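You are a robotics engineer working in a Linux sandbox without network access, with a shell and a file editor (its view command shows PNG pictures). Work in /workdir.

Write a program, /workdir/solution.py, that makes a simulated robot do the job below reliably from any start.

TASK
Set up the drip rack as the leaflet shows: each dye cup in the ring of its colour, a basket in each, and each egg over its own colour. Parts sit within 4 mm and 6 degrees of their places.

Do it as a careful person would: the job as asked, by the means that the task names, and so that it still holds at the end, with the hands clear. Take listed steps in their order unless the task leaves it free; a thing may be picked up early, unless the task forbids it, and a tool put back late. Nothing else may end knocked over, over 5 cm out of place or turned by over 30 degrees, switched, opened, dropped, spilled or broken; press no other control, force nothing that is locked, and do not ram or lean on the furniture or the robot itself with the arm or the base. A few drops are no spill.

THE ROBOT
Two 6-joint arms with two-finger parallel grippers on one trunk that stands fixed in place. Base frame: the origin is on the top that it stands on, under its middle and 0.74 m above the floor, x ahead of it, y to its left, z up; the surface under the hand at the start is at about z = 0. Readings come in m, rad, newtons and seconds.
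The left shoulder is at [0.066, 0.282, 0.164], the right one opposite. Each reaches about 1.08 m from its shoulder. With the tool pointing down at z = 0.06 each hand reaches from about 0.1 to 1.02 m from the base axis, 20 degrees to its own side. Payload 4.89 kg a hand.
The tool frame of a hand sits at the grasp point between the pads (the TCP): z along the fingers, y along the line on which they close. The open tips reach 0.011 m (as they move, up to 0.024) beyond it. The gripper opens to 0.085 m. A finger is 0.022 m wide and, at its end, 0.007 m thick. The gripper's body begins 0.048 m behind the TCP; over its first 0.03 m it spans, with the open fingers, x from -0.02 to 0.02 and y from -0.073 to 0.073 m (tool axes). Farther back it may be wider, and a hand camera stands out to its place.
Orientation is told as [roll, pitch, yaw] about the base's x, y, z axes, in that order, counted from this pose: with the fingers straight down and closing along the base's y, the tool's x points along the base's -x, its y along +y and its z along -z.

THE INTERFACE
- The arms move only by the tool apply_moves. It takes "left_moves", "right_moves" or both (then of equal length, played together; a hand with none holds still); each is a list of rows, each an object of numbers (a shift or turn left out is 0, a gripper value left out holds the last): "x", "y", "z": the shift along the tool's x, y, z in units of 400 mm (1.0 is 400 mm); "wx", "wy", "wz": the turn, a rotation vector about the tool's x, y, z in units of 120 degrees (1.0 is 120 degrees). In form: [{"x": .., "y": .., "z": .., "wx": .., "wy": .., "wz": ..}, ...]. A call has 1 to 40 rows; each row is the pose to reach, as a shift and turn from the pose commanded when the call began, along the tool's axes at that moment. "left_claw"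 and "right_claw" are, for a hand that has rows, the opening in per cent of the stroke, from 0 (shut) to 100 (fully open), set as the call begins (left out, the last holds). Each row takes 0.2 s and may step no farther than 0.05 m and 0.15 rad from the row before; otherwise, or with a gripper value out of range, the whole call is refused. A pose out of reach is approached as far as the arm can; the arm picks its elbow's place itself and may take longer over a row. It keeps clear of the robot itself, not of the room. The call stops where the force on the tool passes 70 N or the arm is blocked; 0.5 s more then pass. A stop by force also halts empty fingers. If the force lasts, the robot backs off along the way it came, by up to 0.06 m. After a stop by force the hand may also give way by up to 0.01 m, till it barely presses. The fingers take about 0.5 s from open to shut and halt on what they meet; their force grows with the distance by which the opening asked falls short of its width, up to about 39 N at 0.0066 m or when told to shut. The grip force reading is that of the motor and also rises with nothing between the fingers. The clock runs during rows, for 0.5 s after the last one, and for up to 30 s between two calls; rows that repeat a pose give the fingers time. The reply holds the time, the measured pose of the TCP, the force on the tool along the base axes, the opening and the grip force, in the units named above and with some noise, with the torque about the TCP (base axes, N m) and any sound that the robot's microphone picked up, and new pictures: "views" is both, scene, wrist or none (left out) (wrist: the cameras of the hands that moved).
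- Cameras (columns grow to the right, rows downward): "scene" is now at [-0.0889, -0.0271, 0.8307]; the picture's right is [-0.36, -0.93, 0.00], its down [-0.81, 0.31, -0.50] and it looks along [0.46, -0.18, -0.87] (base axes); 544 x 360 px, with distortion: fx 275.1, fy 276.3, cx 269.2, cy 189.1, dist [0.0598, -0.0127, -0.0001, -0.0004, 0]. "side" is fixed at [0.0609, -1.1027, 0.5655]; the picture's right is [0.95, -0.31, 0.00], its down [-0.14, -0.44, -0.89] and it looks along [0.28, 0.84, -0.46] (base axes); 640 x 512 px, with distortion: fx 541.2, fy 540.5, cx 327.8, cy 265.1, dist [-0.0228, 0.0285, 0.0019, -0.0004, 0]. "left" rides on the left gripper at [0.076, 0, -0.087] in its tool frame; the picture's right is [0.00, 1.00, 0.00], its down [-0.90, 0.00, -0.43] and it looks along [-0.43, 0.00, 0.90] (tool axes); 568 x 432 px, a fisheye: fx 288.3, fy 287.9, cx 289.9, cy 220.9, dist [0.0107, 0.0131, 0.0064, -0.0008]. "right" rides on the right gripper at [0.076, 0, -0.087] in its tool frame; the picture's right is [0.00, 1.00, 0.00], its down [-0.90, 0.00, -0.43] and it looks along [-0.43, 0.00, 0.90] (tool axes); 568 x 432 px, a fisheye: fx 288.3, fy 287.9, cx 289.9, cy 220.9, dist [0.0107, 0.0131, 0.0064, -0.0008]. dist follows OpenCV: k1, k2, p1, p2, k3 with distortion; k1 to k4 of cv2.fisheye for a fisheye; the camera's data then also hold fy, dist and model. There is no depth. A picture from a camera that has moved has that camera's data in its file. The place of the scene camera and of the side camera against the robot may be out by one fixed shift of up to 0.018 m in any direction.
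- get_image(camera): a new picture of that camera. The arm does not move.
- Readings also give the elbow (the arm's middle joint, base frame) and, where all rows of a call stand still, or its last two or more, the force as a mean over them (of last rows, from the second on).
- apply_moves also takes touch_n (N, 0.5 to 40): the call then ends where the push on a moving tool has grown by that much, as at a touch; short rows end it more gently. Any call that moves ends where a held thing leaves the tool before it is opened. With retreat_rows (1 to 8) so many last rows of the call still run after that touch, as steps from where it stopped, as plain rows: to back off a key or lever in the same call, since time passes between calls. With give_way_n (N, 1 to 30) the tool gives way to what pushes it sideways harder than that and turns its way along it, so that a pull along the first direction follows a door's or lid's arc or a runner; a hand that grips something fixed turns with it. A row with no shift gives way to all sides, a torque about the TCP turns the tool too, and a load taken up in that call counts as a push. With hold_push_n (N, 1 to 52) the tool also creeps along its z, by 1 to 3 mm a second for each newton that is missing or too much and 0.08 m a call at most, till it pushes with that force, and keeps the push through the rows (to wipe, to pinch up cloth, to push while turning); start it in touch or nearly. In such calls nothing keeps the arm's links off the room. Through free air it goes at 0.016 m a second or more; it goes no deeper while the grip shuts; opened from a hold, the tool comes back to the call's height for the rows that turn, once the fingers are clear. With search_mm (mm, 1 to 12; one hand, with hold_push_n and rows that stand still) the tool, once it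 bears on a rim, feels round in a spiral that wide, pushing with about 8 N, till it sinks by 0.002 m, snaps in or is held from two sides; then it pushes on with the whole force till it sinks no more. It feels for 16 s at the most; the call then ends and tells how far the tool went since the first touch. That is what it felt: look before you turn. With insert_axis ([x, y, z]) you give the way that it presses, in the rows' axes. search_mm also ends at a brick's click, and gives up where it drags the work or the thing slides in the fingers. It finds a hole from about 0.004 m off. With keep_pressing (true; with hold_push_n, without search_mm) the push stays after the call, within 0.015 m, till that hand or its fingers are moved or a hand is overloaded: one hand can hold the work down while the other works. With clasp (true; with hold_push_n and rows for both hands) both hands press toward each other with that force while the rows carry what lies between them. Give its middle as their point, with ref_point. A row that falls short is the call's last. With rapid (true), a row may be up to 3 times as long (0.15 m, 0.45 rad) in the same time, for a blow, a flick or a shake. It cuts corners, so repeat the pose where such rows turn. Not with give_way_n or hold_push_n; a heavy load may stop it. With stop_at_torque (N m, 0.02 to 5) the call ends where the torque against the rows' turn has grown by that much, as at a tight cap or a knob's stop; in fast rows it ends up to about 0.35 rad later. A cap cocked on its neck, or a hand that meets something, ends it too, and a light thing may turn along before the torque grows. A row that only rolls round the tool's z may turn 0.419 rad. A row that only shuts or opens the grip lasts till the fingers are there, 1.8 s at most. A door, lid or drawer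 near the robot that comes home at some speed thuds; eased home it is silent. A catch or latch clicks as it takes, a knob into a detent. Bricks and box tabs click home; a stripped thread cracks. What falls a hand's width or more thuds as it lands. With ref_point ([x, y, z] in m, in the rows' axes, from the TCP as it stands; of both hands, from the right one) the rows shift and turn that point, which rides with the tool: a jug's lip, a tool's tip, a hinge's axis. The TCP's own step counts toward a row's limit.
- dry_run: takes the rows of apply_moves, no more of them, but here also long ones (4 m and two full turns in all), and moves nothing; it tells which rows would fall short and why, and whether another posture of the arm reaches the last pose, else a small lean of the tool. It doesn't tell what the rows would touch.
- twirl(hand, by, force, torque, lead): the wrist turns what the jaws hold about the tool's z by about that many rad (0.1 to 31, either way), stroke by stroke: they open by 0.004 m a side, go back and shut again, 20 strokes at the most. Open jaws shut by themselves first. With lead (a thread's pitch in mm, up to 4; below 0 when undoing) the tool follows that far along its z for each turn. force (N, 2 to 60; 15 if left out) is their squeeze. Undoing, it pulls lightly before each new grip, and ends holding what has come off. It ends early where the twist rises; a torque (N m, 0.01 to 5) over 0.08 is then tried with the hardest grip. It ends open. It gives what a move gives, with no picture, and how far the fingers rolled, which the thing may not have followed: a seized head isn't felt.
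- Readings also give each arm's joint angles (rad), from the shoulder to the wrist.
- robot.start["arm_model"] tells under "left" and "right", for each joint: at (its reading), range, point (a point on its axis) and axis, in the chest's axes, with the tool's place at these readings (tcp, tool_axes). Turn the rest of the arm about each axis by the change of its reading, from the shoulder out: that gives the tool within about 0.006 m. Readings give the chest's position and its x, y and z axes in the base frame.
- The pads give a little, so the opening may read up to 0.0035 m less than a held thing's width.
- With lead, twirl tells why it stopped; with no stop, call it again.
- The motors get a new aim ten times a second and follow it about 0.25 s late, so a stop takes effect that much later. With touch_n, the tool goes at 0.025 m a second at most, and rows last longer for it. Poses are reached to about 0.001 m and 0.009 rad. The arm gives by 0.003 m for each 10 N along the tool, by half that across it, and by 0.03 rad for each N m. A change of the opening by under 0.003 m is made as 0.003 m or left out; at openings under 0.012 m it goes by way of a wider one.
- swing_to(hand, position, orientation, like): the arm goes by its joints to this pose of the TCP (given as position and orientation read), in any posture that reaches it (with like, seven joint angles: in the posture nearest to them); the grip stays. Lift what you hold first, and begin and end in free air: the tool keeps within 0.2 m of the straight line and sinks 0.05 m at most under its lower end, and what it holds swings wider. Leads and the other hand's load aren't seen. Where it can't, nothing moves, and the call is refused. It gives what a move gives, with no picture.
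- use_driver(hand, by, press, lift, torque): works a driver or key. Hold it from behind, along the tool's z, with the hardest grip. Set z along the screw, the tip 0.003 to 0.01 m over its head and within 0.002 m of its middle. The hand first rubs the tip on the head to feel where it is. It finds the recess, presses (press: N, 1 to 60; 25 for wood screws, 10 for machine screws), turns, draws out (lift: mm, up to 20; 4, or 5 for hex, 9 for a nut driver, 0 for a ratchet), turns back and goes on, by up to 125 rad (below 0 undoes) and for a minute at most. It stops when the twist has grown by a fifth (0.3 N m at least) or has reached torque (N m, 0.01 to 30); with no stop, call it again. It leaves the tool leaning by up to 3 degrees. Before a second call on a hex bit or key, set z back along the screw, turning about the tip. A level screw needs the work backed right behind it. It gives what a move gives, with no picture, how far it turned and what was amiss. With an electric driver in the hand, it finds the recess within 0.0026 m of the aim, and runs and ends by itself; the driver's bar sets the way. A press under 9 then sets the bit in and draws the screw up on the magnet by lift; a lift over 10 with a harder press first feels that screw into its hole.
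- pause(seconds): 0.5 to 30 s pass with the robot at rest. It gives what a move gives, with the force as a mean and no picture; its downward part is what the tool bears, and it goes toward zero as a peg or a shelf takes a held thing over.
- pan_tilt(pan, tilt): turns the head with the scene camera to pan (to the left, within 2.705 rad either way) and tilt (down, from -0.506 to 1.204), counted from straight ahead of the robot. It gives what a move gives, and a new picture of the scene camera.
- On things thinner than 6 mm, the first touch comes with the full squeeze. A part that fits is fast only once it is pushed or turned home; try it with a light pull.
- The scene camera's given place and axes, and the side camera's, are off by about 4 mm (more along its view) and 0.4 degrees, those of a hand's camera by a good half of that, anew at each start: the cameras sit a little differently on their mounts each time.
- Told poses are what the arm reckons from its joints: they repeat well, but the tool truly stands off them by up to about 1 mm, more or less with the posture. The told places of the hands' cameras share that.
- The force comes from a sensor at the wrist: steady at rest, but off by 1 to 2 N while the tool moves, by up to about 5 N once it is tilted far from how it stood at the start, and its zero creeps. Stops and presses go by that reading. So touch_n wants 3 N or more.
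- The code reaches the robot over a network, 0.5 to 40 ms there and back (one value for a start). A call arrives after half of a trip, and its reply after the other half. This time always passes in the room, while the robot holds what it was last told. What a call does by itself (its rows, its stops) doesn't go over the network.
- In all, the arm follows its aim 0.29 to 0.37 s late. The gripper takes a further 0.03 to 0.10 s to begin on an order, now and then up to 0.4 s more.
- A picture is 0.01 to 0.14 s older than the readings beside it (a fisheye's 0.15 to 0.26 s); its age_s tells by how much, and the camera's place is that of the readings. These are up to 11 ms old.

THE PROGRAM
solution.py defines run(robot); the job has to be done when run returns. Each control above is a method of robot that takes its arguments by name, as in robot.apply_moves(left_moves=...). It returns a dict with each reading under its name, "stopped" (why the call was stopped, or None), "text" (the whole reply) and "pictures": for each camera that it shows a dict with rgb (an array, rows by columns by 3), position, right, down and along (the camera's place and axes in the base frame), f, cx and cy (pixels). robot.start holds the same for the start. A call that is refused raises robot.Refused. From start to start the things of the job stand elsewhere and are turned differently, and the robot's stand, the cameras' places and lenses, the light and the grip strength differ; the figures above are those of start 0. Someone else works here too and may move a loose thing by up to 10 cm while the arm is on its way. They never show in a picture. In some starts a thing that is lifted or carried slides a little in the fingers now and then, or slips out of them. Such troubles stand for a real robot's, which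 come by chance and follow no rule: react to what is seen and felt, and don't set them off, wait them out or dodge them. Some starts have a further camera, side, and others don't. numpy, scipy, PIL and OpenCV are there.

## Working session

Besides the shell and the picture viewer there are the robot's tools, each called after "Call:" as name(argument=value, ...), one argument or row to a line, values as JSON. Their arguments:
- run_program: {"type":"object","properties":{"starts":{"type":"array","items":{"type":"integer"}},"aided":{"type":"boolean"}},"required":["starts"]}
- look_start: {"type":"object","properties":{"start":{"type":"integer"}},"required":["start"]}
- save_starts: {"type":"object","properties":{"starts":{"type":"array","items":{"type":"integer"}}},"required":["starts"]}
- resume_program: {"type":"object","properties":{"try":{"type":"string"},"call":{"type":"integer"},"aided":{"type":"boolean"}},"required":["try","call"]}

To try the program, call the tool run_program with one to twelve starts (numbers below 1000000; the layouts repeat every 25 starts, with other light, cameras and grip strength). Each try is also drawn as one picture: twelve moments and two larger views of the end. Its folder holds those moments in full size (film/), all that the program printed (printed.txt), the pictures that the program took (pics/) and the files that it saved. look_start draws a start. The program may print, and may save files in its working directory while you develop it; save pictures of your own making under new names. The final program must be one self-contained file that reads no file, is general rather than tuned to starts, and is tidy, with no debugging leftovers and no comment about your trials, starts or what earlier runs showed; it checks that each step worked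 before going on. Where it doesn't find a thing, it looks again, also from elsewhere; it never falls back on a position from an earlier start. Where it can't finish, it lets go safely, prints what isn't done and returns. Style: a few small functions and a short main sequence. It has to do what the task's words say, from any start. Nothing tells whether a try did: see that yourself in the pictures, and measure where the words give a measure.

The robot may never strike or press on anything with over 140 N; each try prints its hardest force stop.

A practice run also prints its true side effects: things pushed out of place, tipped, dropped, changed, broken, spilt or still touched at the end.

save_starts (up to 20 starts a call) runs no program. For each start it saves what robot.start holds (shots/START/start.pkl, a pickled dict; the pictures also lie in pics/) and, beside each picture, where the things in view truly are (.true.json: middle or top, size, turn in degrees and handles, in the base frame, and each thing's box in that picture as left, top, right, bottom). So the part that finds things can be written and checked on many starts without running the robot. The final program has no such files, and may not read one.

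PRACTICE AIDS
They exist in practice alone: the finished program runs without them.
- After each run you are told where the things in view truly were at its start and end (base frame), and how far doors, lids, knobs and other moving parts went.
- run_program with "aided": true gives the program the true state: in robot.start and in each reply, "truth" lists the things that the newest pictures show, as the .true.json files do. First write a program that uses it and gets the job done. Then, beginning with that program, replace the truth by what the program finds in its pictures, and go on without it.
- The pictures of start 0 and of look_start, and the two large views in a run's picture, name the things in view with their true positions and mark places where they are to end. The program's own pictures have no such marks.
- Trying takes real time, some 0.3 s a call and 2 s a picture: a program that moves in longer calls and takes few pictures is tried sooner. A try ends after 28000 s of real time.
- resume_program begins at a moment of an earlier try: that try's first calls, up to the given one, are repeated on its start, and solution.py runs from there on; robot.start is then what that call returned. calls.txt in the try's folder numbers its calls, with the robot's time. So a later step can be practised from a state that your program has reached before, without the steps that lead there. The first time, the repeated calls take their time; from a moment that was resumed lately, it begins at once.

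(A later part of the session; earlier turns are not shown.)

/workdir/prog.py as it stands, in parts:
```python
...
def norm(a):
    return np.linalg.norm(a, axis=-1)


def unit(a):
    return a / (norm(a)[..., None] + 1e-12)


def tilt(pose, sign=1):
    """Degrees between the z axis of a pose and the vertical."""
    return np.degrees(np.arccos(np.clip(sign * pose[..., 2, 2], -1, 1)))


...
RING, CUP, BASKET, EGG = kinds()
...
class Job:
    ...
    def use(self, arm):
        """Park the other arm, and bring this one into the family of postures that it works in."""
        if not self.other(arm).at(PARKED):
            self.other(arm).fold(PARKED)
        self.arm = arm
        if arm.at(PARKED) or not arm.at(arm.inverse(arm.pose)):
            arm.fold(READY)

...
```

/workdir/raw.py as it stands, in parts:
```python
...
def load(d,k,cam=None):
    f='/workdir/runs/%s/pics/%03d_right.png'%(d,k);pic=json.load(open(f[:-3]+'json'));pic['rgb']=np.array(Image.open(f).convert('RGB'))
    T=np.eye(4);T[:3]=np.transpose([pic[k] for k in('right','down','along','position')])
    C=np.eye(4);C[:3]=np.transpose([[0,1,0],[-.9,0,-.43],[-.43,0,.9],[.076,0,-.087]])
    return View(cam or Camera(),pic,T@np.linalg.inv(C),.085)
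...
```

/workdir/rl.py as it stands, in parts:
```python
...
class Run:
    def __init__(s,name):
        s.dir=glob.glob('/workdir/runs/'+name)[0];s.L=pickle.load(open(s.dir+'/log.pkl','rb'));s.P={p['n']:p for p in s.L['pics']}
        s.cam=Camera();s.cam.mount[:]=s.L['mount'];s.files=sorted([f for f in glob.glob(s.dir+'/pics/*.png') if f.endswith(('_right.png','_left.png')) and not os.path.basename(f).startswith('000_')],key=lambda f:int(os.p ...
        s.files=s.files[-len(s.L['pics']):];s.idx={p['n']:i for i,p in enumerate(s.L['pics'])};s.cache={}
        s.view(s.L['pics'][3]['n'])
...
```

Call:
run_program(
  starts=[0,1,3,5,6,7,12,14,20],
  aided=true,
)

```text
start 0: the program ran to its end; ended at 1622 s after 660 calls; force stops 0; side effects: none; picture: runs/024_start0/film.png
truly, at the start (base frame, m): red dye cup middle [0.383, 0.049, 0.038], turned -63.0 degrees; drip basket middle [0.202, -0.422, 0.026], turned 161.0 degrees; red egg middle [0.179, -0.1, 0.021], turned 49.0 degrees; yellow dye cup middle [0.221, 0.135, 0.038], turned -82.0 degrees; drip basket middle [0.185, -0.534, 0.026], turned 110.0 degrees; yellow egg middle [0.39, 0.151, 0.021], turned 105.0 degrees; green dye cup middle [0.163, 0.009, 0.038], turned -145.0 degrees; drip basket middle [0.347, -0.502, 0.026], turned -87.0 degrees; green egg middle [0.41, -0.594, 0.021], turned 156.0 degrees; blue dye cup middle [0.518, 0.119, 0.038], turned -169.0 degrees; drip basket middle [0.602, -0.527, 0.026], turned 21.0 degrees; blue egg middle [0.28, 0.0, 0.021], turned 79.0 degrees; leaflet middle [0.591, -0.244, 0.133], turned -88.0 degrees; drip rack middle [0.417, -0.205, 0.025], turned -90.0 degrees; clear cover middle [0.412, 0.28, 0.054], turned -90.0 degrees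; egg holder middle [0.272, -0.205, 0.007], turned -90.0 degrees
truly, at the end (base frame, m): red dye cup middle [0.417, -0.075, 0.056], turned 112.0 degrees; drip basket middle [0.202, -0.422, 0.026], turned 161.0 degrees; red egg middle [0.417, -0.076, 0.1], turned 135.0 degrees; yellow dye cup middle [0.221, 0.135, 0.038], turned -82.0 degrees; drip basket middle [0.185, -0.534, 0.026], turned 110.0 degrees; yellow egg middle [0.39, 0.151, 0.021], turned 105.0 degrees; green dye cup middle [0.163, 0.009, 0.038], turned -145.0 degrees; drip basket middle [0.417, -0.076, 0.1], turned -90.0 degrees; green egg middle [0.41, -0.594, 0.021], turned 156.0 degrees; blue dye cup middle [0.518, 0.119, 0.038], turned -169.0 degrees; drip basket middle [0.602, -0.527, 0.026], turned 21.0 degrees; blue egg middle [0.28, 0.0, 0.021], turned 79.0 degrees; drip rack middle [0.417, -0.205, 0.025], turned -90.0 degrees; egg holder middle [0.272, -0.205, 0.007], turned -90.0 degrees; leaflet middle [0.591, -0.244, 0.133], turned -88.0 degrees; steel post middle [0.262, 0.245, 0.066], turned -90.0 degrees

start 1: the program ran to its end; ended at 1617 s after 676 calls; force stops 0; side effects: none; picture: runs/024_start1/film.png
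truly, at the start (base frame, m): red dye cup middle [0.106, 0.103, 0.038], turned 24.0 degrees; drip basket middle [0.188, -0.365, 0.026], turned -96.0 degrees; red egg middle [0.241, 0.103, 0.021], turned 94.0 degrees; yellow dye cup middle [0.348, 0.184, 0.038], turned 170.0 degrees; drip basket middle [0.258, -0.469, 0.026], turned -73.0 degrees; yellow egg middle [0.373, 0.082, 0.021], turned -89.0 degrees; green dye cup middle [0.139, -0.197, 0.038], turned -2.0 degrees; drip basket middle [0.375, -0.439, 0.026], turned -76.0 degrees; green egg middle [0.033, -0.229, 0.021], turned 36.0 degrees; blue dye cup middle [0.495, 0.133, 0.038], turned -64.0 degrees; drip basket middle [0.493, -0.459, 0.026], turned 160.0 degrees; blue egg middle [0.129, -0.073, 0.021], turned -137.0 degrees; leaflet middle [0.549, -0.161, 0.133], turned -91.0 degrees; drip rack middle [0.367, -0.155, 0.025], turned -90.0 degrees; clear cover middle [0.362, 0.33, 0.054], turned -90.0 degrees
truly, at the end (base frame, m): red dye cup middle [0.106, 0.103, 0.038], turned 24.0 degrees; drip basket middle [0.188, -0.365, 0.026], turned -96.0 degrees; red egg middle [0.241, 0.103, 0.021], turned 94.0 degrees; yellow dye cup middle [0.348, 0.184, 0.038], turned 170.0 degrees; drip basket middle [0.258, -0.469, 0.026], turned -73.0 degrees; yellow egg middle [0.373, 0.082, 0.021], turned -89.0 degrees; green dye cup middle [0.139, -0.197, 0.038], turned -2.0 degrees; drip basket middle [0.375, -0.439, 0.026], turned -76.0 degrees; green egg middle [0.033, -0.229, 0.021], turned 36.0 degrees; blue dye cup middle [0.367, -0.286, 0.056], turned 14.0 degrees; drip basket middle [0.366, -0.286, 0.1], turned -83.0 degrees; blue egg middle [0.365, -0.285, 0.1], turned 124.0 degrees; drip rack middle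 [0.367, -0.155, 0.025], turned -90.0 degrees; egg holder middle [0.222, -0.155, 0.007], turned -90.0 degrees; leaflet middle [0.549, -0.161, 0.133], turned -91.0 degrees

start 3: the program ran to its end; ended at 1585 s after 664 calls; force stops 0; side effects: none; picture: runs/024_start3/film.png
truly, at the start (base frame, m): red dye cup middle [0.411, -0.055, 0.038], turned -88.0 degrees; drip basket middle [0.372, -0.678, 0.026], turned 172.0 degrees; red egg middle [0.159, -0.215, 0.021], turned 95.0 degrees; yellow dye cup middle [0.082, -0.116, 0.038], turned 3.0 degrees; drip basket middle [0.181, -0.614, 0.026], turned -101.0 degrees; yellow egg middle [0.307, -0.113, 0.021], turned -61.0 degrees; green dye cup middle [0.191, -0.082, 0.038], turned -115.0 degrees; drip basket middle [0.615, -0.598, 0.026], turned -11.0 degrees; green egg middle [0.196, -0.339, 0.021], turned -86.0 degrees; blue dye cup middle [0.506, 0.007, 0.038], turned 87.0 degrees; drip basket middle [0.464, -0.569, 0.026], turned -102.0 degrees; blue egg middle [0.23, -0.49, 0.021], turned -35.0 degrees; clear cover middle [0.412, 0.18, 0.054], turned -90.0 degrees; green pen holder middle [0.34, -0.855, 0.042], turned -90.0 degrees; leaflet middle [0.585, -1.02, 0.133], turned -90.0 degrees; thumb nut middle [0.272, -0.86, 0.008], turned -90.0 degrees
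truly, at the end (base frame, m): red dye cup middle [0.418, -0.172, 0.056], turned 172.0 degrees; drip basket middle [0.372, -0.678, 0.026], turned 172.0 degrees; red egg middle [0.418, -0.171, 0.1], turned 129.0 degrees; yellow dye cup middle [0.082, -0.116, 0.038], turned 3.0 degrees; drip basket middle [0.181, -0.614, 0.026], turned -101.0 degrees; yellow egg middle [0.307, -0.113, 0.021], turned -61.0 degrees; green dye cup middle [0.191, -0.082, 0.038], turned -115.0 degrees; drip basket middle [0.418, -0.171, 0.1], turned -88.0 degrees; green egg middle [0.196, -0.339, 0.021], turned -86.0 degrees; blue dye cup middle [0.506, 0.007, 0.038], turned 87.0 degrees; drip basket middle [0.464, -0.569, 0.026], turned -102.0 degrees; blue egg middle [0.23, -0.49, 0.021], turned -35.0 degrees; drip rack middle [0.417, -0.305, 0.025], turned -90.0 degrees; egg holder middle [0.272, -0.305, 0.007], turned -90.0 degrees; leaflet middle [0.608, -0.29, 0.133], turned -90.0 degrees; steel post middle [0.262, 0.145, 0.066], turned -90.0 degrees

start 5: the program ran to its end; ended at 1615 s after 670 calls; force stops 0; side effects: none; picture: runs/024_start5/film.png
truly, at the start (base frame, m): red dye cup middle [0.375, 0.096, 0.038], turned 159.0 degrees; drip basket middle [0.192, -0.383, 0.026], turned -78.0 degrees; red egg middle [0.294, -0.219, 0.035], turned -87.0 degrees; yellow dye cup middle [0.219, 0.125, 0.038], turned -74.0 degrees; drip basket middle [0.201, -0.528, 0.026], turned 119.0 degrees; yellow egg middle [0.173, -0.29, 0.021], turned 101.0 degrees; green dye cup middle [0.131, 0.024, 0.038], turned 90.0 degrees; drip basket middle [0.365, -0.505, 0.026], turned -43.0 degrees; green egg middle [0.127, -0.078, 0.021], turned 49.0 degrees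; blue dye cup middle [0.501, 0.138, 0.038], turned 30.0 degrees; drip basket middle [0.522, -0.54, 0.026], turned 173.0 degrees; blue egg middle [0.179, -0.18, 0.021], turned 134.0 degrees; leaflet middle [0.608, -0.156, 0.133], turned -89.0 degrees; drip rack middle [0.417, -0.205, 0.025], turned -90.0 degrees; clear cover middle [0.412, 0.28, 0.054], turned -90.0 degrees; egg tray middle [0.435, 0.465, 0.021], turned -90.0 degrees
truly, at the end (base frame, m): red dye cup middle [0.375, 0.096, 0.038], turned 159.0 degrees; drip basket middle [0.192, -0.383, 0.026], turned -78.0 degrees; red egg middle [0.294, -0.219, 0.035], turned -87.0 degrees; yellow dye cup middle [0.219, 0.125, 0.038], turned -74.0 degrees; drip basket middle [0.201, -0.528, 0.026], turned 119.0 degrees; yellow egg middle [0.173, -0.29, 0.021], turned 101.0 degrees; green dye cup middle [0.418, -0.25, 0.056], turned 67.0 degrees; drip basket middle [0.419, -0.252, 0.1], turned -94.0 degrees; green egg middle [0.419, -0.251, 0.1], turned 145.0 degrees; blue dye cup middle [0.501, 0.138, 0.038], turned 30.0 degrees; drip basket middle [0.522, -0.54, 0.026], turned 173.0 degrees; blue egg middle [0.179, -0.18, 0.021], turned 134.0 degrees; drip rack middle [0.417, -0.205, 0.025], turned -90.0 degrees; egg holder middle [0.292, -0.185, 0.007], turned -87.0 degrees; leaflet middle [0.608, -0.156, 0.133], turned -89.0 degrees

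start 6: the program ran to its end; ended at 1590 s after 665 calls; force stops 0; side effects: none; picture: runs/024_start6/film.png
truly, at the start (base frame, m): red dye cup middle [0.119, 0.06, 0.038], turned 110.0 degrees; drip basket middle [0.15, -0.234, 0.026], turned -71.0 degrees; red egg middle [0.263, -0.544, 0.021], turned 111.0 degrees; yellow dye cup middle [0.269, 0.023, 0.038], turned -1.0 degrees; drip basket middle [0.406, -0.468, 0.026], turned 169.0 degrees; yellow egg middle [0.18, -0.346, 0.021], turned 81.0 degrees; green dye cup middle [0.149, -0.079, 0.038], turned -156.0 degrees; drip basket middle [0.403, -0.586, 0.026], turned 28.0 degrees; green egg middle [0.294, -0.411, 0.021], turned -129.0 degrees; blue dye cup middle [0.513, 0.116, 0.038], turned -14.0 degrees; drip basket middle [0.563, -0.502, 0.026], turned 153.0 degrees; blue egg middle [0.358, 0.033, 0.021], turned -102.0 degrees; green pen holder middle [0.34, -0.755, 0.042], turned -90.0 degrees; leaflet middle [0.586, -0.92, 0.133], turned -90.0 degrees; striper base middle [0.306, -0.92, 0.059], turned -90.0 degrees; thumb nut middle [0.272, -0.76, 0.008], turned -90.0 degrees
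truly, at the end (base frame, m): red dye cup middle [0.119, 0.06, 0.038], turned 110.0 degrees; drip basket middle [0.15, -0.234, 0.026], turned -71.0 degrees; red egg middle [0.263, -0.544, 0.021], turned 111.0 degrees; yellow dye cup middle [0.418, -0.161, 0.056], turned 17.0 degrees; drip basket middle [0.419, -0.161, 0.1], turned -91.0 degrees; yellow egg middle [0.418, -0.161, 0.1], turned 124.0 degrees; green dye cup middle [0.149, -0.079, 0.038], turned -156.0 degrees; drip basket middle [0.403, -0.586, 0.026], turned 28.0 degrees; green egg middle [0.294, -0.411, 0.021], turned -129.0 degrees; blue dye cup middle [0.513, 0.116, 0.038], turned -14.0 degrees; drip basket middle [0.563, -0.502, 0.026], turned 153.0 degrees; blue egg middle [0.358, 0.033, 0.021], turned -102.0 degrees; drip rack middle [0.417, -0.205, 0.025], turned -90.0 degrees; egg holder middle [0.272, -0.205, 0.007], turned -90.0 degrees; leaflet middle [0.592, -0.204, 0.133], turned -87.0 degrees; steel post middle [0.262, 0.245, 0.066], turned -90.0 degrees

start 7: the program ran to its end; ended at 1553 s after 667 calls; force stops 0; side effects: none; picture: runs/024_start7/film.png
truly, at the start (base frame, m): red dye cup middle [0.302, -0.085, 0.038], turned -129.0 degrees; drip basket middle [0.23, -0.515, 0.026], turned -76.0 degrees; red egg middle [0.295, -0.339, 0.035], turned -87.0 degrees; yellow dye cup middle [0.316, 0.036, 0.038], turned -142.0 degrees; drip basket middle [0.22, -0.634, 0.026], turned -99.0 degrees; yellow egg middle [0.416, 0.049, 0.021], turned -38.0 degrees; green dye cup middle [0.183, -0.123, 0.038], turned -169.0 degrees; drip basket middle [0.333, -0.628, 0.026], turned -135.0 degrees; green egg middle [0.208, -0.413, 0.021], turned 152.0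 degrees; blue dye cup middle [0.514, -0.013, 0.038], turned -86.0 degrees; drip basket middle [0.587, -0.609, 0.026], turned 154.0 degrees; blue egg middle [0.168, -0.216, 0.021], turned 103.0 degrees; green pen holder middle [0.34, -0.855, 0.042], turned -90.0 degrees; leaflet middle [0.585, -1.02, 0.133], turned -90.0 degrees; thumb nut middle [0.272, -0.86, 0.008], turned -90.0 degrees; clear cover middle [0.412, 0.18, 0.054], turned -90.0 degrees
truly, at the end (base frame, m): red dye cup middle [0.302, -0.085, 0.038], turned -129.0 degrees; drip basket middle [0.23, -0.515, 0.026], turned -76.0 degrees; red egg middle [0.295, -0.339, 0.035], turned -87.0 degrees; yellow dye cup middle [0.316, 0.036, 0.038], turned -142.0 degrees; drip basket middle [0.22, -0.634, 0.026], turned -99.0 degrees; yellow egg middle [0.416, 0.049, 0.021], turned -38.0 degrees; green dye cup middle [0.417, -0.347, 0.056], turned 158.0 degrees; drip basket middle [0.418, -0.346, 0.1], turned -87.0 degrees; green egg middle [0.418, -0.346, 0.1], turned 16.0 degrees; blue dye cup middle [0.514, -0.013, 0.038], turned -86.0 degrees; drip basket middle [0.587, -0.609, 0.026], turned 154.0 degrees; blue egg middle [0.168, -0.216, 0.021], turned 103.0 degrees; drip rack middle [0.417, -0.305, 0.025], turned -90.0 degrees; egg holder middle [0.293, -0.305, 0.007], turned -87.0 degrees; leaflet middle [0.614, -0.31, 0.133], turned -90.0 degrees

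start 12: the program ran to its end; ended at 1568 s after 674 calls; force stops 0; side effects: none; picture: runs/024_start12/film.png
truly, at the start (base frame, m): red dye cup middle [0.345, 0.242, 0.038], turned -149.0 degrees; drip basket middle [0.293, -0.321, 0.026], turned -129.0 degrees; red egg middle [0.178, 0.022, 0.021], turned -148.0 degrees; yellow dye cup middle [0.159, 0.246, 0.038], turned -168.0 degrees; drip basket middle [0.19, -0.447, 0.026], turned 169.0 degrees; yellow egg middle [0.408, 0.145, 0.021], turned 155.0 degrees; green dye cup middle [0.241, 0.122, 0.038], turned -104.0 degrees; drip basket middle [0.356, -0.435, 0.026], turned 98.0 degrees; green egg middle [0.189, -0.216, 0.021], turned 121.0 degrees; blue dye cup middle [0.588, 0.226, 0.038], turned 165.0 degrees; drip basket middle [0.5, -0.386, 0.026], turned -121.0 degrees; blue egg middle [0.116, 0.11, 0.021], turned -156.0 degrees; clear cover middle [0.412, 0.38, 0.054], turned -90.0 degrees; egg tray middle [0.435, 0.565, 0.021], turned -90.0 degrees; steel post middle [0.262, 0.345, 0.066], turned -90.0 degrees; drip rack middle [0.417, -0.105, 0.025], turned -90.0 degrees
truly, at the end (base frame, m): red dye cup middle [0.417, 0.026, 0.056], turned 35.0 degrees; drip basket middle [0.293, -0.321, 0.026], turned -129.0 degrees; red egg middle [0.417, 0.025, 0.1], turned -154.0 degrees; yellow dye cup middle [0.159, 0.246, 0.038], turned -168.0 degrees; drip basket middle [0.19, -0.447, 0.026], turned 169.0 degrees; yellow egg middle [0.408, 0.145, 0.021], turned 155.0 degrees; green dye cup middle [0.241, 0.122, 0.038], turned -104.0 degrees; drip basket middle [0.356, -0.435, 0.026], turned 98.0 degrees; green egg middle [0.189, -0.216, 0.021], turned 121.0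 degrees; blue dye cup middle [0.588, 0.226, 0.038], turned 165.0 degrees; drip basket middle [0.417, 0.024, 0.1], turned -82.0 degrees; blue egg middle [0.116, 0.11, 0.021], turned -156.0 degrees; drip rack middle [0.417, -0.105, 0.025], turned -90.0 degrees; egg holder middle [0.272, -0.105, 0.007], turned -90.0 degrees; leaflet middle [0.608, -0.078, 0.133], turned -90.0 degrees; steel post middle [0.262, 0.345, 0.066], turned -90.0 degrees

start 14: the program ran to its end; ended at 1662 s after 666 calls; force stops 0; side effects: none; picture: runs/024_start14/film.png
truly, at the start (base frame, m): red dye cup middle [0.211, 0.165, 0.038], turned -172.0 degrees; drip basket middle [0.152, -0.312, 0.026], turned 13.0 degrees; red egg middle [0.279, -0.204, 0.035], turned -93.0 degrees; yellow dye cup middle [0.344, 0.138, 0.038], turned -70.0 degrees; drip basket middle [0.187, -0.524, 0.026], turned -76.0 degrees; yellow egg middle [0.286, -0.068, 0.035], turned -93.0 degrees; green dye cup middle [0.279, 0.021, 0.038], turned -98.0 degrees; drip basket middle [0.289, -0.377, 0.026], turned 44.0 degrees; green egg middle [0.136, -0.14, 0.021], turned -126.0 degrees; blue dye cup middle [0.501, 0.103, 0.038], turned 153.0 degrees; drip basket middle [0.406, -0.504, 0.026], turned 31.0 degrees; blue egg middle [0.184, -0.045, 0.021], turned -177.0 degrees; clear cover middle [0.412, 0.28, 0.054], turned -90.0 degrees; leaflet middle [0.613, -0.201, 0.133], turned -90.0 degrees; steel post middle [0.262, 0.245, 0.066], turned -90.0 degrees; egg tray middle [0.435, 0.465, 0.021], turned -90.0 degrees
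truly, at the end (base frame, m): red dye cup middle [0.416, -0.073, 0.056], turned 43.0 degrees; drip basket middle [0.152, -0.312, 0.026], turned 13.0 degrees; red egg middle [0.415, -0.073, 0.1], turned -17.0 degrees; yellow dye cup middle [0.344, 0.138, 0.038], turned -70.0 degrees; drip basket middle [0.187, -0.524, 0.026], turned -76.0 degrees; yellow egg middle [0.286, -0.068, 0.035], turned -93.0 degrees; green dye cup middle [0.279, 0.021, 0.038], turned -98.0 degrees; drip basket middle [0.289, -0.377, 0.026], turned 44.0 degrees; green egg middle [0.136, -0.14, 0.021], turned -126.0 degrees; blue dye cup middle [0.501, 0.103, 0.038], turned 153.0 degrees; drip basket middle [0.415, -0.073, 0.1], turned -83.0 degrees; blue egg middle [0.184, -0.045, 0.021], turned -177.0 degrees; drip rack middle [0.417, -0.205, 0.025], turned -90.0 degrees; egg holder middle [0.28, -0.17, 0.007], turned -93.0 degrees; leaflet middle [0.613, -0.201, 0.133], turned -90.0 degrees; steel post middle [0.262, 0.245, 0.066], turned -90.0 degrees

start 20: the program ran to its end; ended at 1497 s after 662 calls; force stops 0; side effects: none; picture: runs/024_start20/film.png
truly, at the start (base frame, m): red dye cup middle [0.352, -0.049, 0.038], turned -100.0 degrees; drip basket middle [0.213, -0.476, 0.026], turned -106.0 degrees; red egg middle [0.161, -0.236, 0.021], turned -107.0 degrees; yellow dye cup middle [0.256, 0.055, 0.038], turned -2.0 degrees; drip basket middle [0.116, -0.601, 0.026], turned 88.0 degrees; yellow egg middle [0.253, -0.029, 0.021], turned 23.0 degrees; green dye cup middle [0.186, -0.35, 0.038], turned 29.0 degrees; drip basket middle [0.292, -0.62, 0.026], turned 168.0 degrees; green egg middle [0.312, -0.408, 0.035], turned -93.0 degrees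; blue dye cup middle [0.575, 0.068, 0.038], turned -27.0 degrees; drip basket middle [0.559, -0.557, 0.026], turned 115.0 degrees; blue egg middle [0.131, -0.044, 0.021], turned 94.0 degrees; drip rack middle [0.417, -0.305, 0.025], turned -90.0 degrees; leaflet middle [0.597, -0.247, 0.133], turned -94.0 degrees; egg holder middle [0.317, -0.306, 0.007], turned -93.0 degrees; clear cover middle [0.412, 0.18, 0.054], turned -90.0 degrees
truly, at the end (base frame, m): red dye cup middle [0.352, -0.049, 0.038], turned -100.0 degrees; drip basket middle [0.213, -0.476, 0.026], turned -106.0 degrees; red egg middle [0.161, -0.236, 0.021], turned -107.0 degrees; yellow dye cup middle [0.256, 0.055, 0.038], turned -2.0 degrees; drip basket middle [0.116, -0.601, 0.026], turned 88.0 degrees; yellow egg middle [0.253, -0.029, 0.021], turned 23.0 degrees; green dye cup middle [0.186, -0.35, 0.038], turned 29.0 degrees; drip basket middle [0.419, -0.438, 0.1], turned -87.0 degrees; green egg middle [0.312, -0.408, 0.035], turned -93.0 degrees; blue dye cup middle [0.418, -0.438, 0.056], turned -116.0 degrees; drip basket middle [0.647, -0.525, 0.026], turned 121.0 degrees; blue egg middle [0.42, -0.437, 0.1], turned -147.0 degrees; drip rack middle [0.417, -0.305, 0.025], turned -90.0 degrees; egg holder middle [0.317, -0.306, 0.007], turned -93.0 degrees; leaflet middle [0.597, -0.247, 0.133], turned -94.0 degrees
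```

```bash
cd /workdir; grep -hE "MISHAP|END|STOP" runs/024_*/log.txt | cut -c1-80 | sed -E 's/#[0-9]+ t[0-9]+//' | sort | uniq -c | sort -rn | head; cat > t48.py <<'E'
from rl import *
import sys
T=[dict(t,run=d[-12:-11]) for d in sorted(glob.glob('runs/%s_*/trials.pkl'%sys.argv[1])) for t in pickle.load(open(d,'rb'))]
for t in T:
    y=unit(t['end'][:3,1]*[1,1,0]);H=np.c_[np.cross(y,-Z),y]
    t['b'],t['w'],t['a']=(np.degrees(v@H) for v in(t['before'][:3,2],t['axis'],t['after'][:3,2]));t['e']=t['a']-t['w'];t['fix']=norm(t['w'])<1
print(len(T))
def stat(name,S):
    if S: e=np.array([t['e'] for t in S]);print('%-34s n %3d rms x %.1f y %.1f median %.1f p90 %.1f max %.1f'%(name,len(S),*np.sqrt((e**2).mean(0)),np.median(norm(e)),np.percentile(norm(e),90),norm(e).max()), 'true',sorted(t['true']['tilt'] for t in S) if S[0]['fix'] and len(S)<45 else '')
for fix in(1,0):
    S=[t for t in T if t['fix']==fix]
    for keys in(('lift','sink'),('margin',),('squeeze',)):
        for v in sorted({tuple(t[k] for k in keys) for t in S}): stat('fix%d %s %s'%(fix,keys[0],np.array(v)),[t for t in S if tuple(t[k] for k in keys)==v])
    stat('small',[t for t in S if norm(t['b']-t['w'])<9]);stat('large',[t for t in S if norm(t['b']-t['w'])>=9])
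print('measure-true',np.std([tilt(t['after'])-t['true']['tilt'] for t in T]))
E
python t48.py 024
```

```text
      1 MISHAP the white basket has gone
      1 END 676
      1 END 674
      1 END 670
      1 END 667
      1 END 666
      1 END 665
      1 END 664
      1 END 662
      1 END 660
267
fix1 lift [0 0]                    n  56 rms x 1.4 y 1.9 median 1.4 p90 3.7 max 6.2 true 
fix1 lift [0.002 0.   ]            n  46 rms x 1.3 y 2.3 median 1.6 p90 4.6 max 5.2 true 
fix1 lift [0.002  0.0007]          n  51 rms x 1.1 y 2.5 median 1.1 p90 4.7 max 6.6 true 
fix1 margin [0.0012]               n  80 rms x 1.3 y 2.4 median 1.5 p90 4.5 max 6.3 true 
fix1 margin [0.003]                n  73 rms x 1.2 y 2.1 median 1.1 p90 4.3 max 6.6 true 
fix1 squeeze [0.0035]              n  73 rms x 1.2 y 1.9 median 1.3 p90 3.9 max 6.3 true 
fix1 squeeze [0.006]               n  80 rms x 1.3 y 2.5 median 1.5 p90 4.5 max 6.6 true 
small                              n 120 rms x 1.2 y 2.2 median 1.1 p90 4.5 max 6.6 true 
large                              n  33 rms x 1.4 y 2.3 median 2.1 p90 4.2 max 5.5 true [1, 1, 1, 1, 1, 1, 2, 2, 2, 2, 2, 2, 2, 2, 2, 2, 2, 2, 2, 2, 3, 3, 3, 3, 3, 3, 3, 4, 4, 4, 4, 5, 6]
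fix0 lift [0 0]                    n  30 rms x 0.9 y 1.5 median 1.3 p90 2.9 max 3.4 true 
fix0 lift [0.002 0.   ]            n  40 rms x 1.2 y 1.8 median 1.4 p90 3.7 max 5.2 true 
fix0 lift [0.002  0.0007]          n  44 rms x 0.8 y 2.2 median 1.2 p90 3.8 max 7.7 true 
fix0 margin [0.0012]               n  61 rms x 0.9 y 1.9 median 1.2 p90 3.7 max 7.7 true 
fix0 margin [0.003]                n  53 rms x 1.1 y 1.8 median 1.6 p90 3.4 max 4.7 true 
fix0 squeeze [0.0035]              n  58 rms x 1.0 y 2.0 median 1.4 p90 3.6 max 7.7 true 
fix0 squeeze [0.006]               n  56 rms x 1.0 y 1.7 median 1.2 p90 3.3 max 5.2 true 
small                              n  88 rms x 1.0 y 1.9 median 1.3 p90 3.5 max 7.7 true 
large                              n  26 rms x 1.0 y 1.7 median 1.3 p90 3.4 max 4.4 true 
measure-true 0.5536939750306714
```

```bash
cd /workdir; cat > t49.py <<'E'
from rl import *
import matplotlib;matplotlib.use('Agg');import matplotlib.pyplot as plt
E
python -c "import matplotlib" 2>&1 | tail -1
cat > t49.py <<'E'
from rl import *
import re
for d in sorted(glob.glob('runs/024_*/trials.pkl')):
    T=pickle.load(open(d,'rb'));out=[]
    for t in T:
        y=unit(t['end'][:3,1]*[1,1,0]);H=np.c_[np.cross(y,-Z),y]
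        b,w,a=(np.degrees(v@H) for v in(t['before'][:3,2],t['axis'],t['after'][:3,2]));e=a-w
        ball=lambda p:p[:3,3]+EGG.pivot*p[:3,2]
        mv=(ball(t['after'])-ball(t['before']))@H*1e3
        out.append('%4.0f:%+.0f>%+.0f e%+.0f m%+.1f'%(np.degrees(np.arctan2(y[1],y[0])),b[1],w[1],e[1],mv[1]))
    print(d[9:-11],' |'.join(out[:22]))
E
python t49.py
```

```text
ModuleNotFoundError: No module named 'matplotlib'
start0  120:+1>-4 e+5 m-0.5 | 120:+0>+0 e+3 m-0.0 |-120:-0>+0 e-3 m+0.9 | 120:+2>+0 e+5 m-0.1 | 120:+5>+0 e+5 m-0.0 |-120:-5>+0 e-0 m-0.2 | 120:+1>+5 e+1 m+1.1 |-120:-5>+0 e-0 m+0.0 | 120:+1>-3 e+1 m-1.2 | 120:-2>+0 e+1 m+0.2 | 120:+1>+2 e+2 m-0.1 | 105:+1>+0 e+2 m-0.3 |-120:+1>+0 e-2 m+0.3 |-120:-2>-4 e-2 m+0.2 |-120:-6>+0 e-3 m+0.2 |-120:-3>-2 e-2 m-0.1 |  90:+1>+0 e+3 m+0.1 | 120:+1>+0 e+2 m-0.1 | 120:+2>+0 e+5 m-0.3 |-120:-2>+0 e-0 m+0.6 |-119:-0>-2 e-1 m+0.1 |  60:+4>+0 e+2 m+0.1
start1 -120:-1>+4 e+2 m-0.5 | 135:-6>+0 e-0 m+0.8 |-135:-1>+2 e+1 m-0.1 |  60:-4>+0 e-0 m+0.2 | 105:-1>-1 e-3 m+0.4 |  75:-0>+0 e-5 m+0.2 |-135:+3>+0 e-0 m+0.2 |-120:-0>-5 e+0 m-1.1 |-120:-5>+0 e+1 m+0.2 |  90:-1>-0 e-2 m+0.1 |  75:-1>+0 e-4 m-0.1 | 135:-1>+0 e-2 m+1.3 | 135:-2>+3 e-8 m-0.6 |  90:+1>+0 e-2 m+0.7 | -60:+2>-2 e+2 m+0.5 | -60:+0>+0 e+2 m-0.7 |  90:-2>-3 e-4 m-1.4 | 135:-2>+0 e+0 m+0.7 | 135:+0>+2 e-1 m+0.9 | 135:+2>+0 e-3 m+0.2 |-135:+1>+0 e-0 m+0.4 |  75:+0>+1 e-2 m+0.5
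start12  105:+0>+0 e+0 m-0.2 | 135:-0>-0 e+0 m-0.2 | 135:-0>+0 e+0 m-1.0 |  90:-1>-1 e+3 m+0.1 | 120:-1>+0 e+0 m-0.6 |  60:+0>-0 e+3 m-0.4 |-105:+1>+0 e-3 m+0.3 | 135:-1>+0 e+2 m-0.7 |-105:-1>-1 e-2 m-0.0 |  60:+0>+0 e+1 m-0.3 | 135:+1>+1 e-1 m-0.1 | 135:+1>+0 e+0 m+0.2 |  90:+0>+1 e+2 m-0.0 | 120:-1>+0 e+1 m-0.4 | 135:+1>+3 e+1 m+0.0 | 135:+4>+0 e+3 m-0.4 |-120:-2>+0 e-5 m+0.2 | 135:+3>+0 e+0 m+0.2 | 120:+0>-0 e+1 m+0.1 | 135:-1>+0 e-1 m-0.6 |  75:-0>+0 e+4 m+0.1 |-120:-2>+0 e+0 m+0.6
start14  135:+1>-3 e-2 m+0.9 | 135:-4>+0 e-0 m+0.0 |-135:+0>-1 e-1 m+0.3 |  60:+3>+0 e+4 m-0.3 | 120:+0>+0 e+0 m-0.2 |-120:-0>-4 e-1 m+0.4 |-120:-4>+0 e-1 m+0.2 |-120:-1>+1 e-0 m-0.2 |  60:-0>+0 e+5 m-0.0 | 120:+0>+0 e-1 m+1.0 | 135:-1>+4 e-1 m+0.2 | 134:+3>+0 e+0 m+0.1 |-121:-0>+11 e-4 m+0.4 |-120:+7>+0 e-1 m+0.6 | 135:-0>+5 e-2 m+0.4 | 135:+3>+0 e-0 m+0.2 |-120:-1>+2 e-1 m+0.1 |-120:+1>+0 e-6 m+0.5 | 120:+1>+0 e-1 m-0.4 | 135:-1>-0 e-1 m+0.3 | 135:-1>+0 e-1 m+0.4 |-120:-1>-1 e-0 m-0.4
start20  105:+2>+2 e+1 m-0.7 | 135:-1>+0 e+2 m-1.0 |  45:+1>+11 e-0 m+0.8 |  45:+11>+0 e-2 m+0.7 | -59:-1>-10 e+0 m+0.8 | -59:-10>+0 e+0 m+0.4 | 120:-0>+3 e+4 m-0.4 | -60:-7>+0 e-1 m+0.4 |  60:+1>+2 e+0 m-0.0 |  45:+0>+0 e-2 m+0.6 | 105:+1>+1 e+1 m+0.1 |  75:-0>+0 e-1 m+0.4 |  45:-1>+9 e-1 m+0.7 |  60:+11>+0 e-1 m+0.6 |  45:-1>+2 e-1 m+0.2 |-135:-1>+0 e+3 m-0.4 | 135:-1>+0 e+1 m-0.5 | 135:+1>-1 e+1 m-0.7 | 135:+1>+0 e+4 m-0.5 |  60:-0>+0 e+1 m-0.3 |  45:+0>+3 e-1 m+0.2 |  45:+2>+0 e-3 m+1.1
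start3   91:-1>-1 e-1 m+0.6 |-104:-0>+0 e+1 m-0.7 |-120:+0>+0 e-0 m-0.6 |  60:-0>+0 e-3 m+0.2 | 135:+0>+0 e+1 m-0.8 | 120:-0>+0 e+1 m-0.5 | 135:+1>+6 e-0 m-0.2 |-135:-6>+0 e+1 m-0.9 | 105:-1>-1 e-0 m+0.3 | 105:-1>+0 e-0 m-0.1 |  90:-0>-0 e-1 m+0.1 |  90:-1>+0 e-2 m-0.5 | 135:+0>+0 e-0 m-0.0 | 135:-0>-1 e+1 m-1.1 | 135:+1>+0 e+2 m-0.5 |-135:-1>-7 e+1 m-0.5 |-120:-9>+0 e+3 m+0.3 | 120:+0>+0 e-1 m+0.2 |-135:+0>-11 e+1 m-1.2 |-135:-10>+0 e+2 m-0.0 |-105:+2>+1 e+1 m-0.1 |-135:-0>+0 e+4 m-0.3
start5  105:-1>-0 e+0 m-1.0 | 105:-0>+0 e+1 m-0.6 | 135:+0>+3 e+5 m-1.0 |-135:-7>+0 e-2 m+0.7 |-120:-2>+1 e-1 m+0.3 |-120:+1>+0 e-2 m+0.1 |-120:-2>-1 e+1 m+0.2 |  60:+1>+0 e+1 m+0.2 | 120:+2>+1 e+3 m+0.0 |  90:-1>+0 e+5 m-0.1 |-135:-4>+0 e+0 m-0.4 |-105:+1>+0 e-0 m+0.4 |-105:-0>+0 e-1 m+0.3 |-106:-1>-1 e-0 m+0.1 |-120:+1>+0 e-0 m-0.1 |-135:-0>-9 e+1 m-0.1 |-135:-8>+0 e-1 m-0.3 | 105:+1>+1 e+1 m-0.4 |  90:-0>+0 e+1 m+0.1 | 105:+0>+1 e+2 m-0.3 | -60:+1>+0 e-0 m+0.3 |-120:-1>-1 e-1 m-0.1
start6  105:-1>+0 e-0 m+0.1 |-120:+0>+0 e+0 m-0.4 |-120:+1>+0 e+1 m+0.5 | 105:-0>+1 e-0 m+0.2 | 105:+0>+0 e+1 m-0.2 | 120:+1>+1 e-1 m+0.6 | 120:-1>+0 e-0 m+0.4 |-120:+0>-1 e+0 m+0.1 |-120:-1>+0 e-1 m+0.0 | 135:+0>-1 e+1 m-0.8 | 120:-2>+0 e+0 m+1.0 | 105:+0>-1 e+0 m-0.3 | 105:-0>+0 e-1 m+0.4 | 120:-1>-1 e+1 m-0.5 | 120:-0>+0 e-0 m-0.5 | 120:-0>+0 e+0 m-0.4 | 120:+0>+4 e+0 m-0.2 | 120:+4>+0 e-1 m+0.4 |-105:-0>+0 e-0 m-0.3 |-105:+0>+0 e+1 m+0.2 |-120:+1>+2 e-1 m+0.0 |-120:+1>+0 e-1 m-0.4
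start7  105:+0>+0 e-1 m+1.0 | -59:+1>-10 e+1 m-0.5 | -60:-9>+0 e+0 m-1.3 | 135:-0>-3 e+1 m+0.4 | 135:-2>+0 e-1 m-0.4 |-135:+0>+1 e+1 m-0.7 |-135:+2>+0 e+3 m+0.1 | 135:-2>+0 e-1 m+0.5 |  90:-1>-1 e-2 m+0.3 |-120:+0>+0 e+3 m-0.0 |-135:+2>-2 e+1 m-0.1 |-135:-1>+0 e+4 m-0.2 | 105:-1>+0 e-4 m+0.7 | 135:-3>+0 e-1 m-0.0 |  60:+0>-5 e-0 m-0.0 |-135:+2>+0 e+1 m-0.2 |  60:-2>-1 e+0 m-0.0 |  60:-1>+0 e-3 m+0.0 |-135:+2>+0 e+3 m-0.1 | 135:-3>+0 e-1 m+0.3 |-135:+0>+3 e+2 m-0.1 |-135:+5>+0 e+4 m-0.2
```

```bash
cd /workdir && cat > t50.py <<'E'
from rl import *
import sys
for d in sorted(glob.glob('runs/%s_*'%sys.argv[1])):
    L=pickle.load(open(d+'/log.pkl','rb'));seq={}
    for p in L['pics']:
        for w,k,col,pose,load,ring in p.get('notes',[]):
            if w=='seen' and k in('basket','egg'):
                b=min([t for t in p['truth'] if t['name']=='drip basket'],key=lambda t:norm(np.subtract(t['centre'],pose[:3,3])))
                seq.setdefault(ring,[]).append('%s%+d'%(k[0],b['yaw']+90)+('(%+.0f)'%np.degrees(np.arctan2(pose[1,0],pose[0,0])) if k=='basket' else ''))
    print(d[-3:],' | '.join(' '.join(v) for v in seq.values()))
E
python t50.py 023; python t50.py 017
```

```text
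700 b+2(+3) e+2 | b+0(-0) e+0 | b+2(+3) e+2 | b+0(-0) e-1 e-1
703 b-1(-1) e-1 | b-1(-0) e-2 | b-1(-0) e-1 e-1 e-2 | b+1(+1) e+1
704 
707 b+1(+1) e+1 | b+4(+4) b+0(+1) e+0 | b+0(-0) e+0 e+0 e-2 e-2 | b+0(-0) e+0 e+1
708 b+0(+0) e+1 e+1 e+1 | b+0(+0) e+0 e+1 e+1 e+1 | b-1(-1) e+0 e+0 e+0 | b+0(+0) e-1
709 b-2(-1) e-2 | b+1(+2) e+0 e+1 | b-2(-2) e-2 | b-1(+0) e-1
711 b+1(+1) e+1 | b+0(-1) e+0 | b-2(-1) e-4 e-4 e-4 | b+1(-0) e+1
713 b-2(-3) e-2 | b+7(+7) b+0(+0) e+0 | b+1(-1) e+1 e+0 e+1 | b-1(-1) e-1 e+0 e+0
724 b+0(-1) e-3 e-2 e-2 | b+2(+2) e+2 | b-2(-1) e-3 | b+1(+2) e-2 e-2
t10 b-2(-2) b+0(+0) e+0 e+0 e+0 e-2 | b-1(+0) e-1 e-1 e-2 | b+0(+1) e+1 e+1 e+1 e+1 e+1 e+0 e+0 e+0 e+0 e+1 e+2 e+2 e+3 e+3 | b-2(-1) e-2 e-2 e-2 e-2 e-2 e-1 e-1 e-1 e+0 e+0
t16 b+0(-0) e+1 e+0 e+0 e-1 e-1 e-1 e-1 e-1 e-1 e-1 | b+0(-0) e+0 e+0 e+1 e+1 e+0 e+0 e+0 e+0 e+0 | b-1(-1) e-2 e-2 e-2 e-2 e-2 | b-6(-6) b+1(-0) e+1 e+1 e+1 e+0 e+0 e+0 e+0 e+0 e-1 e+0
rt2 b+5(+4) b+1(+2) e+0 e+0 e+1 e+0 e+0 e+1 e+2 e+2 e+2 | b+0(+0) e+0 e+0 e+0 | b+1(+1) b-4(-4) b-1(-1) e-1 e-2 e-2 e-1 e-1 e-1 e-1 | b-2(-2) e-2 e-2 e-2 e-2 e-2 e-2 e-2 e-2 e-3
```

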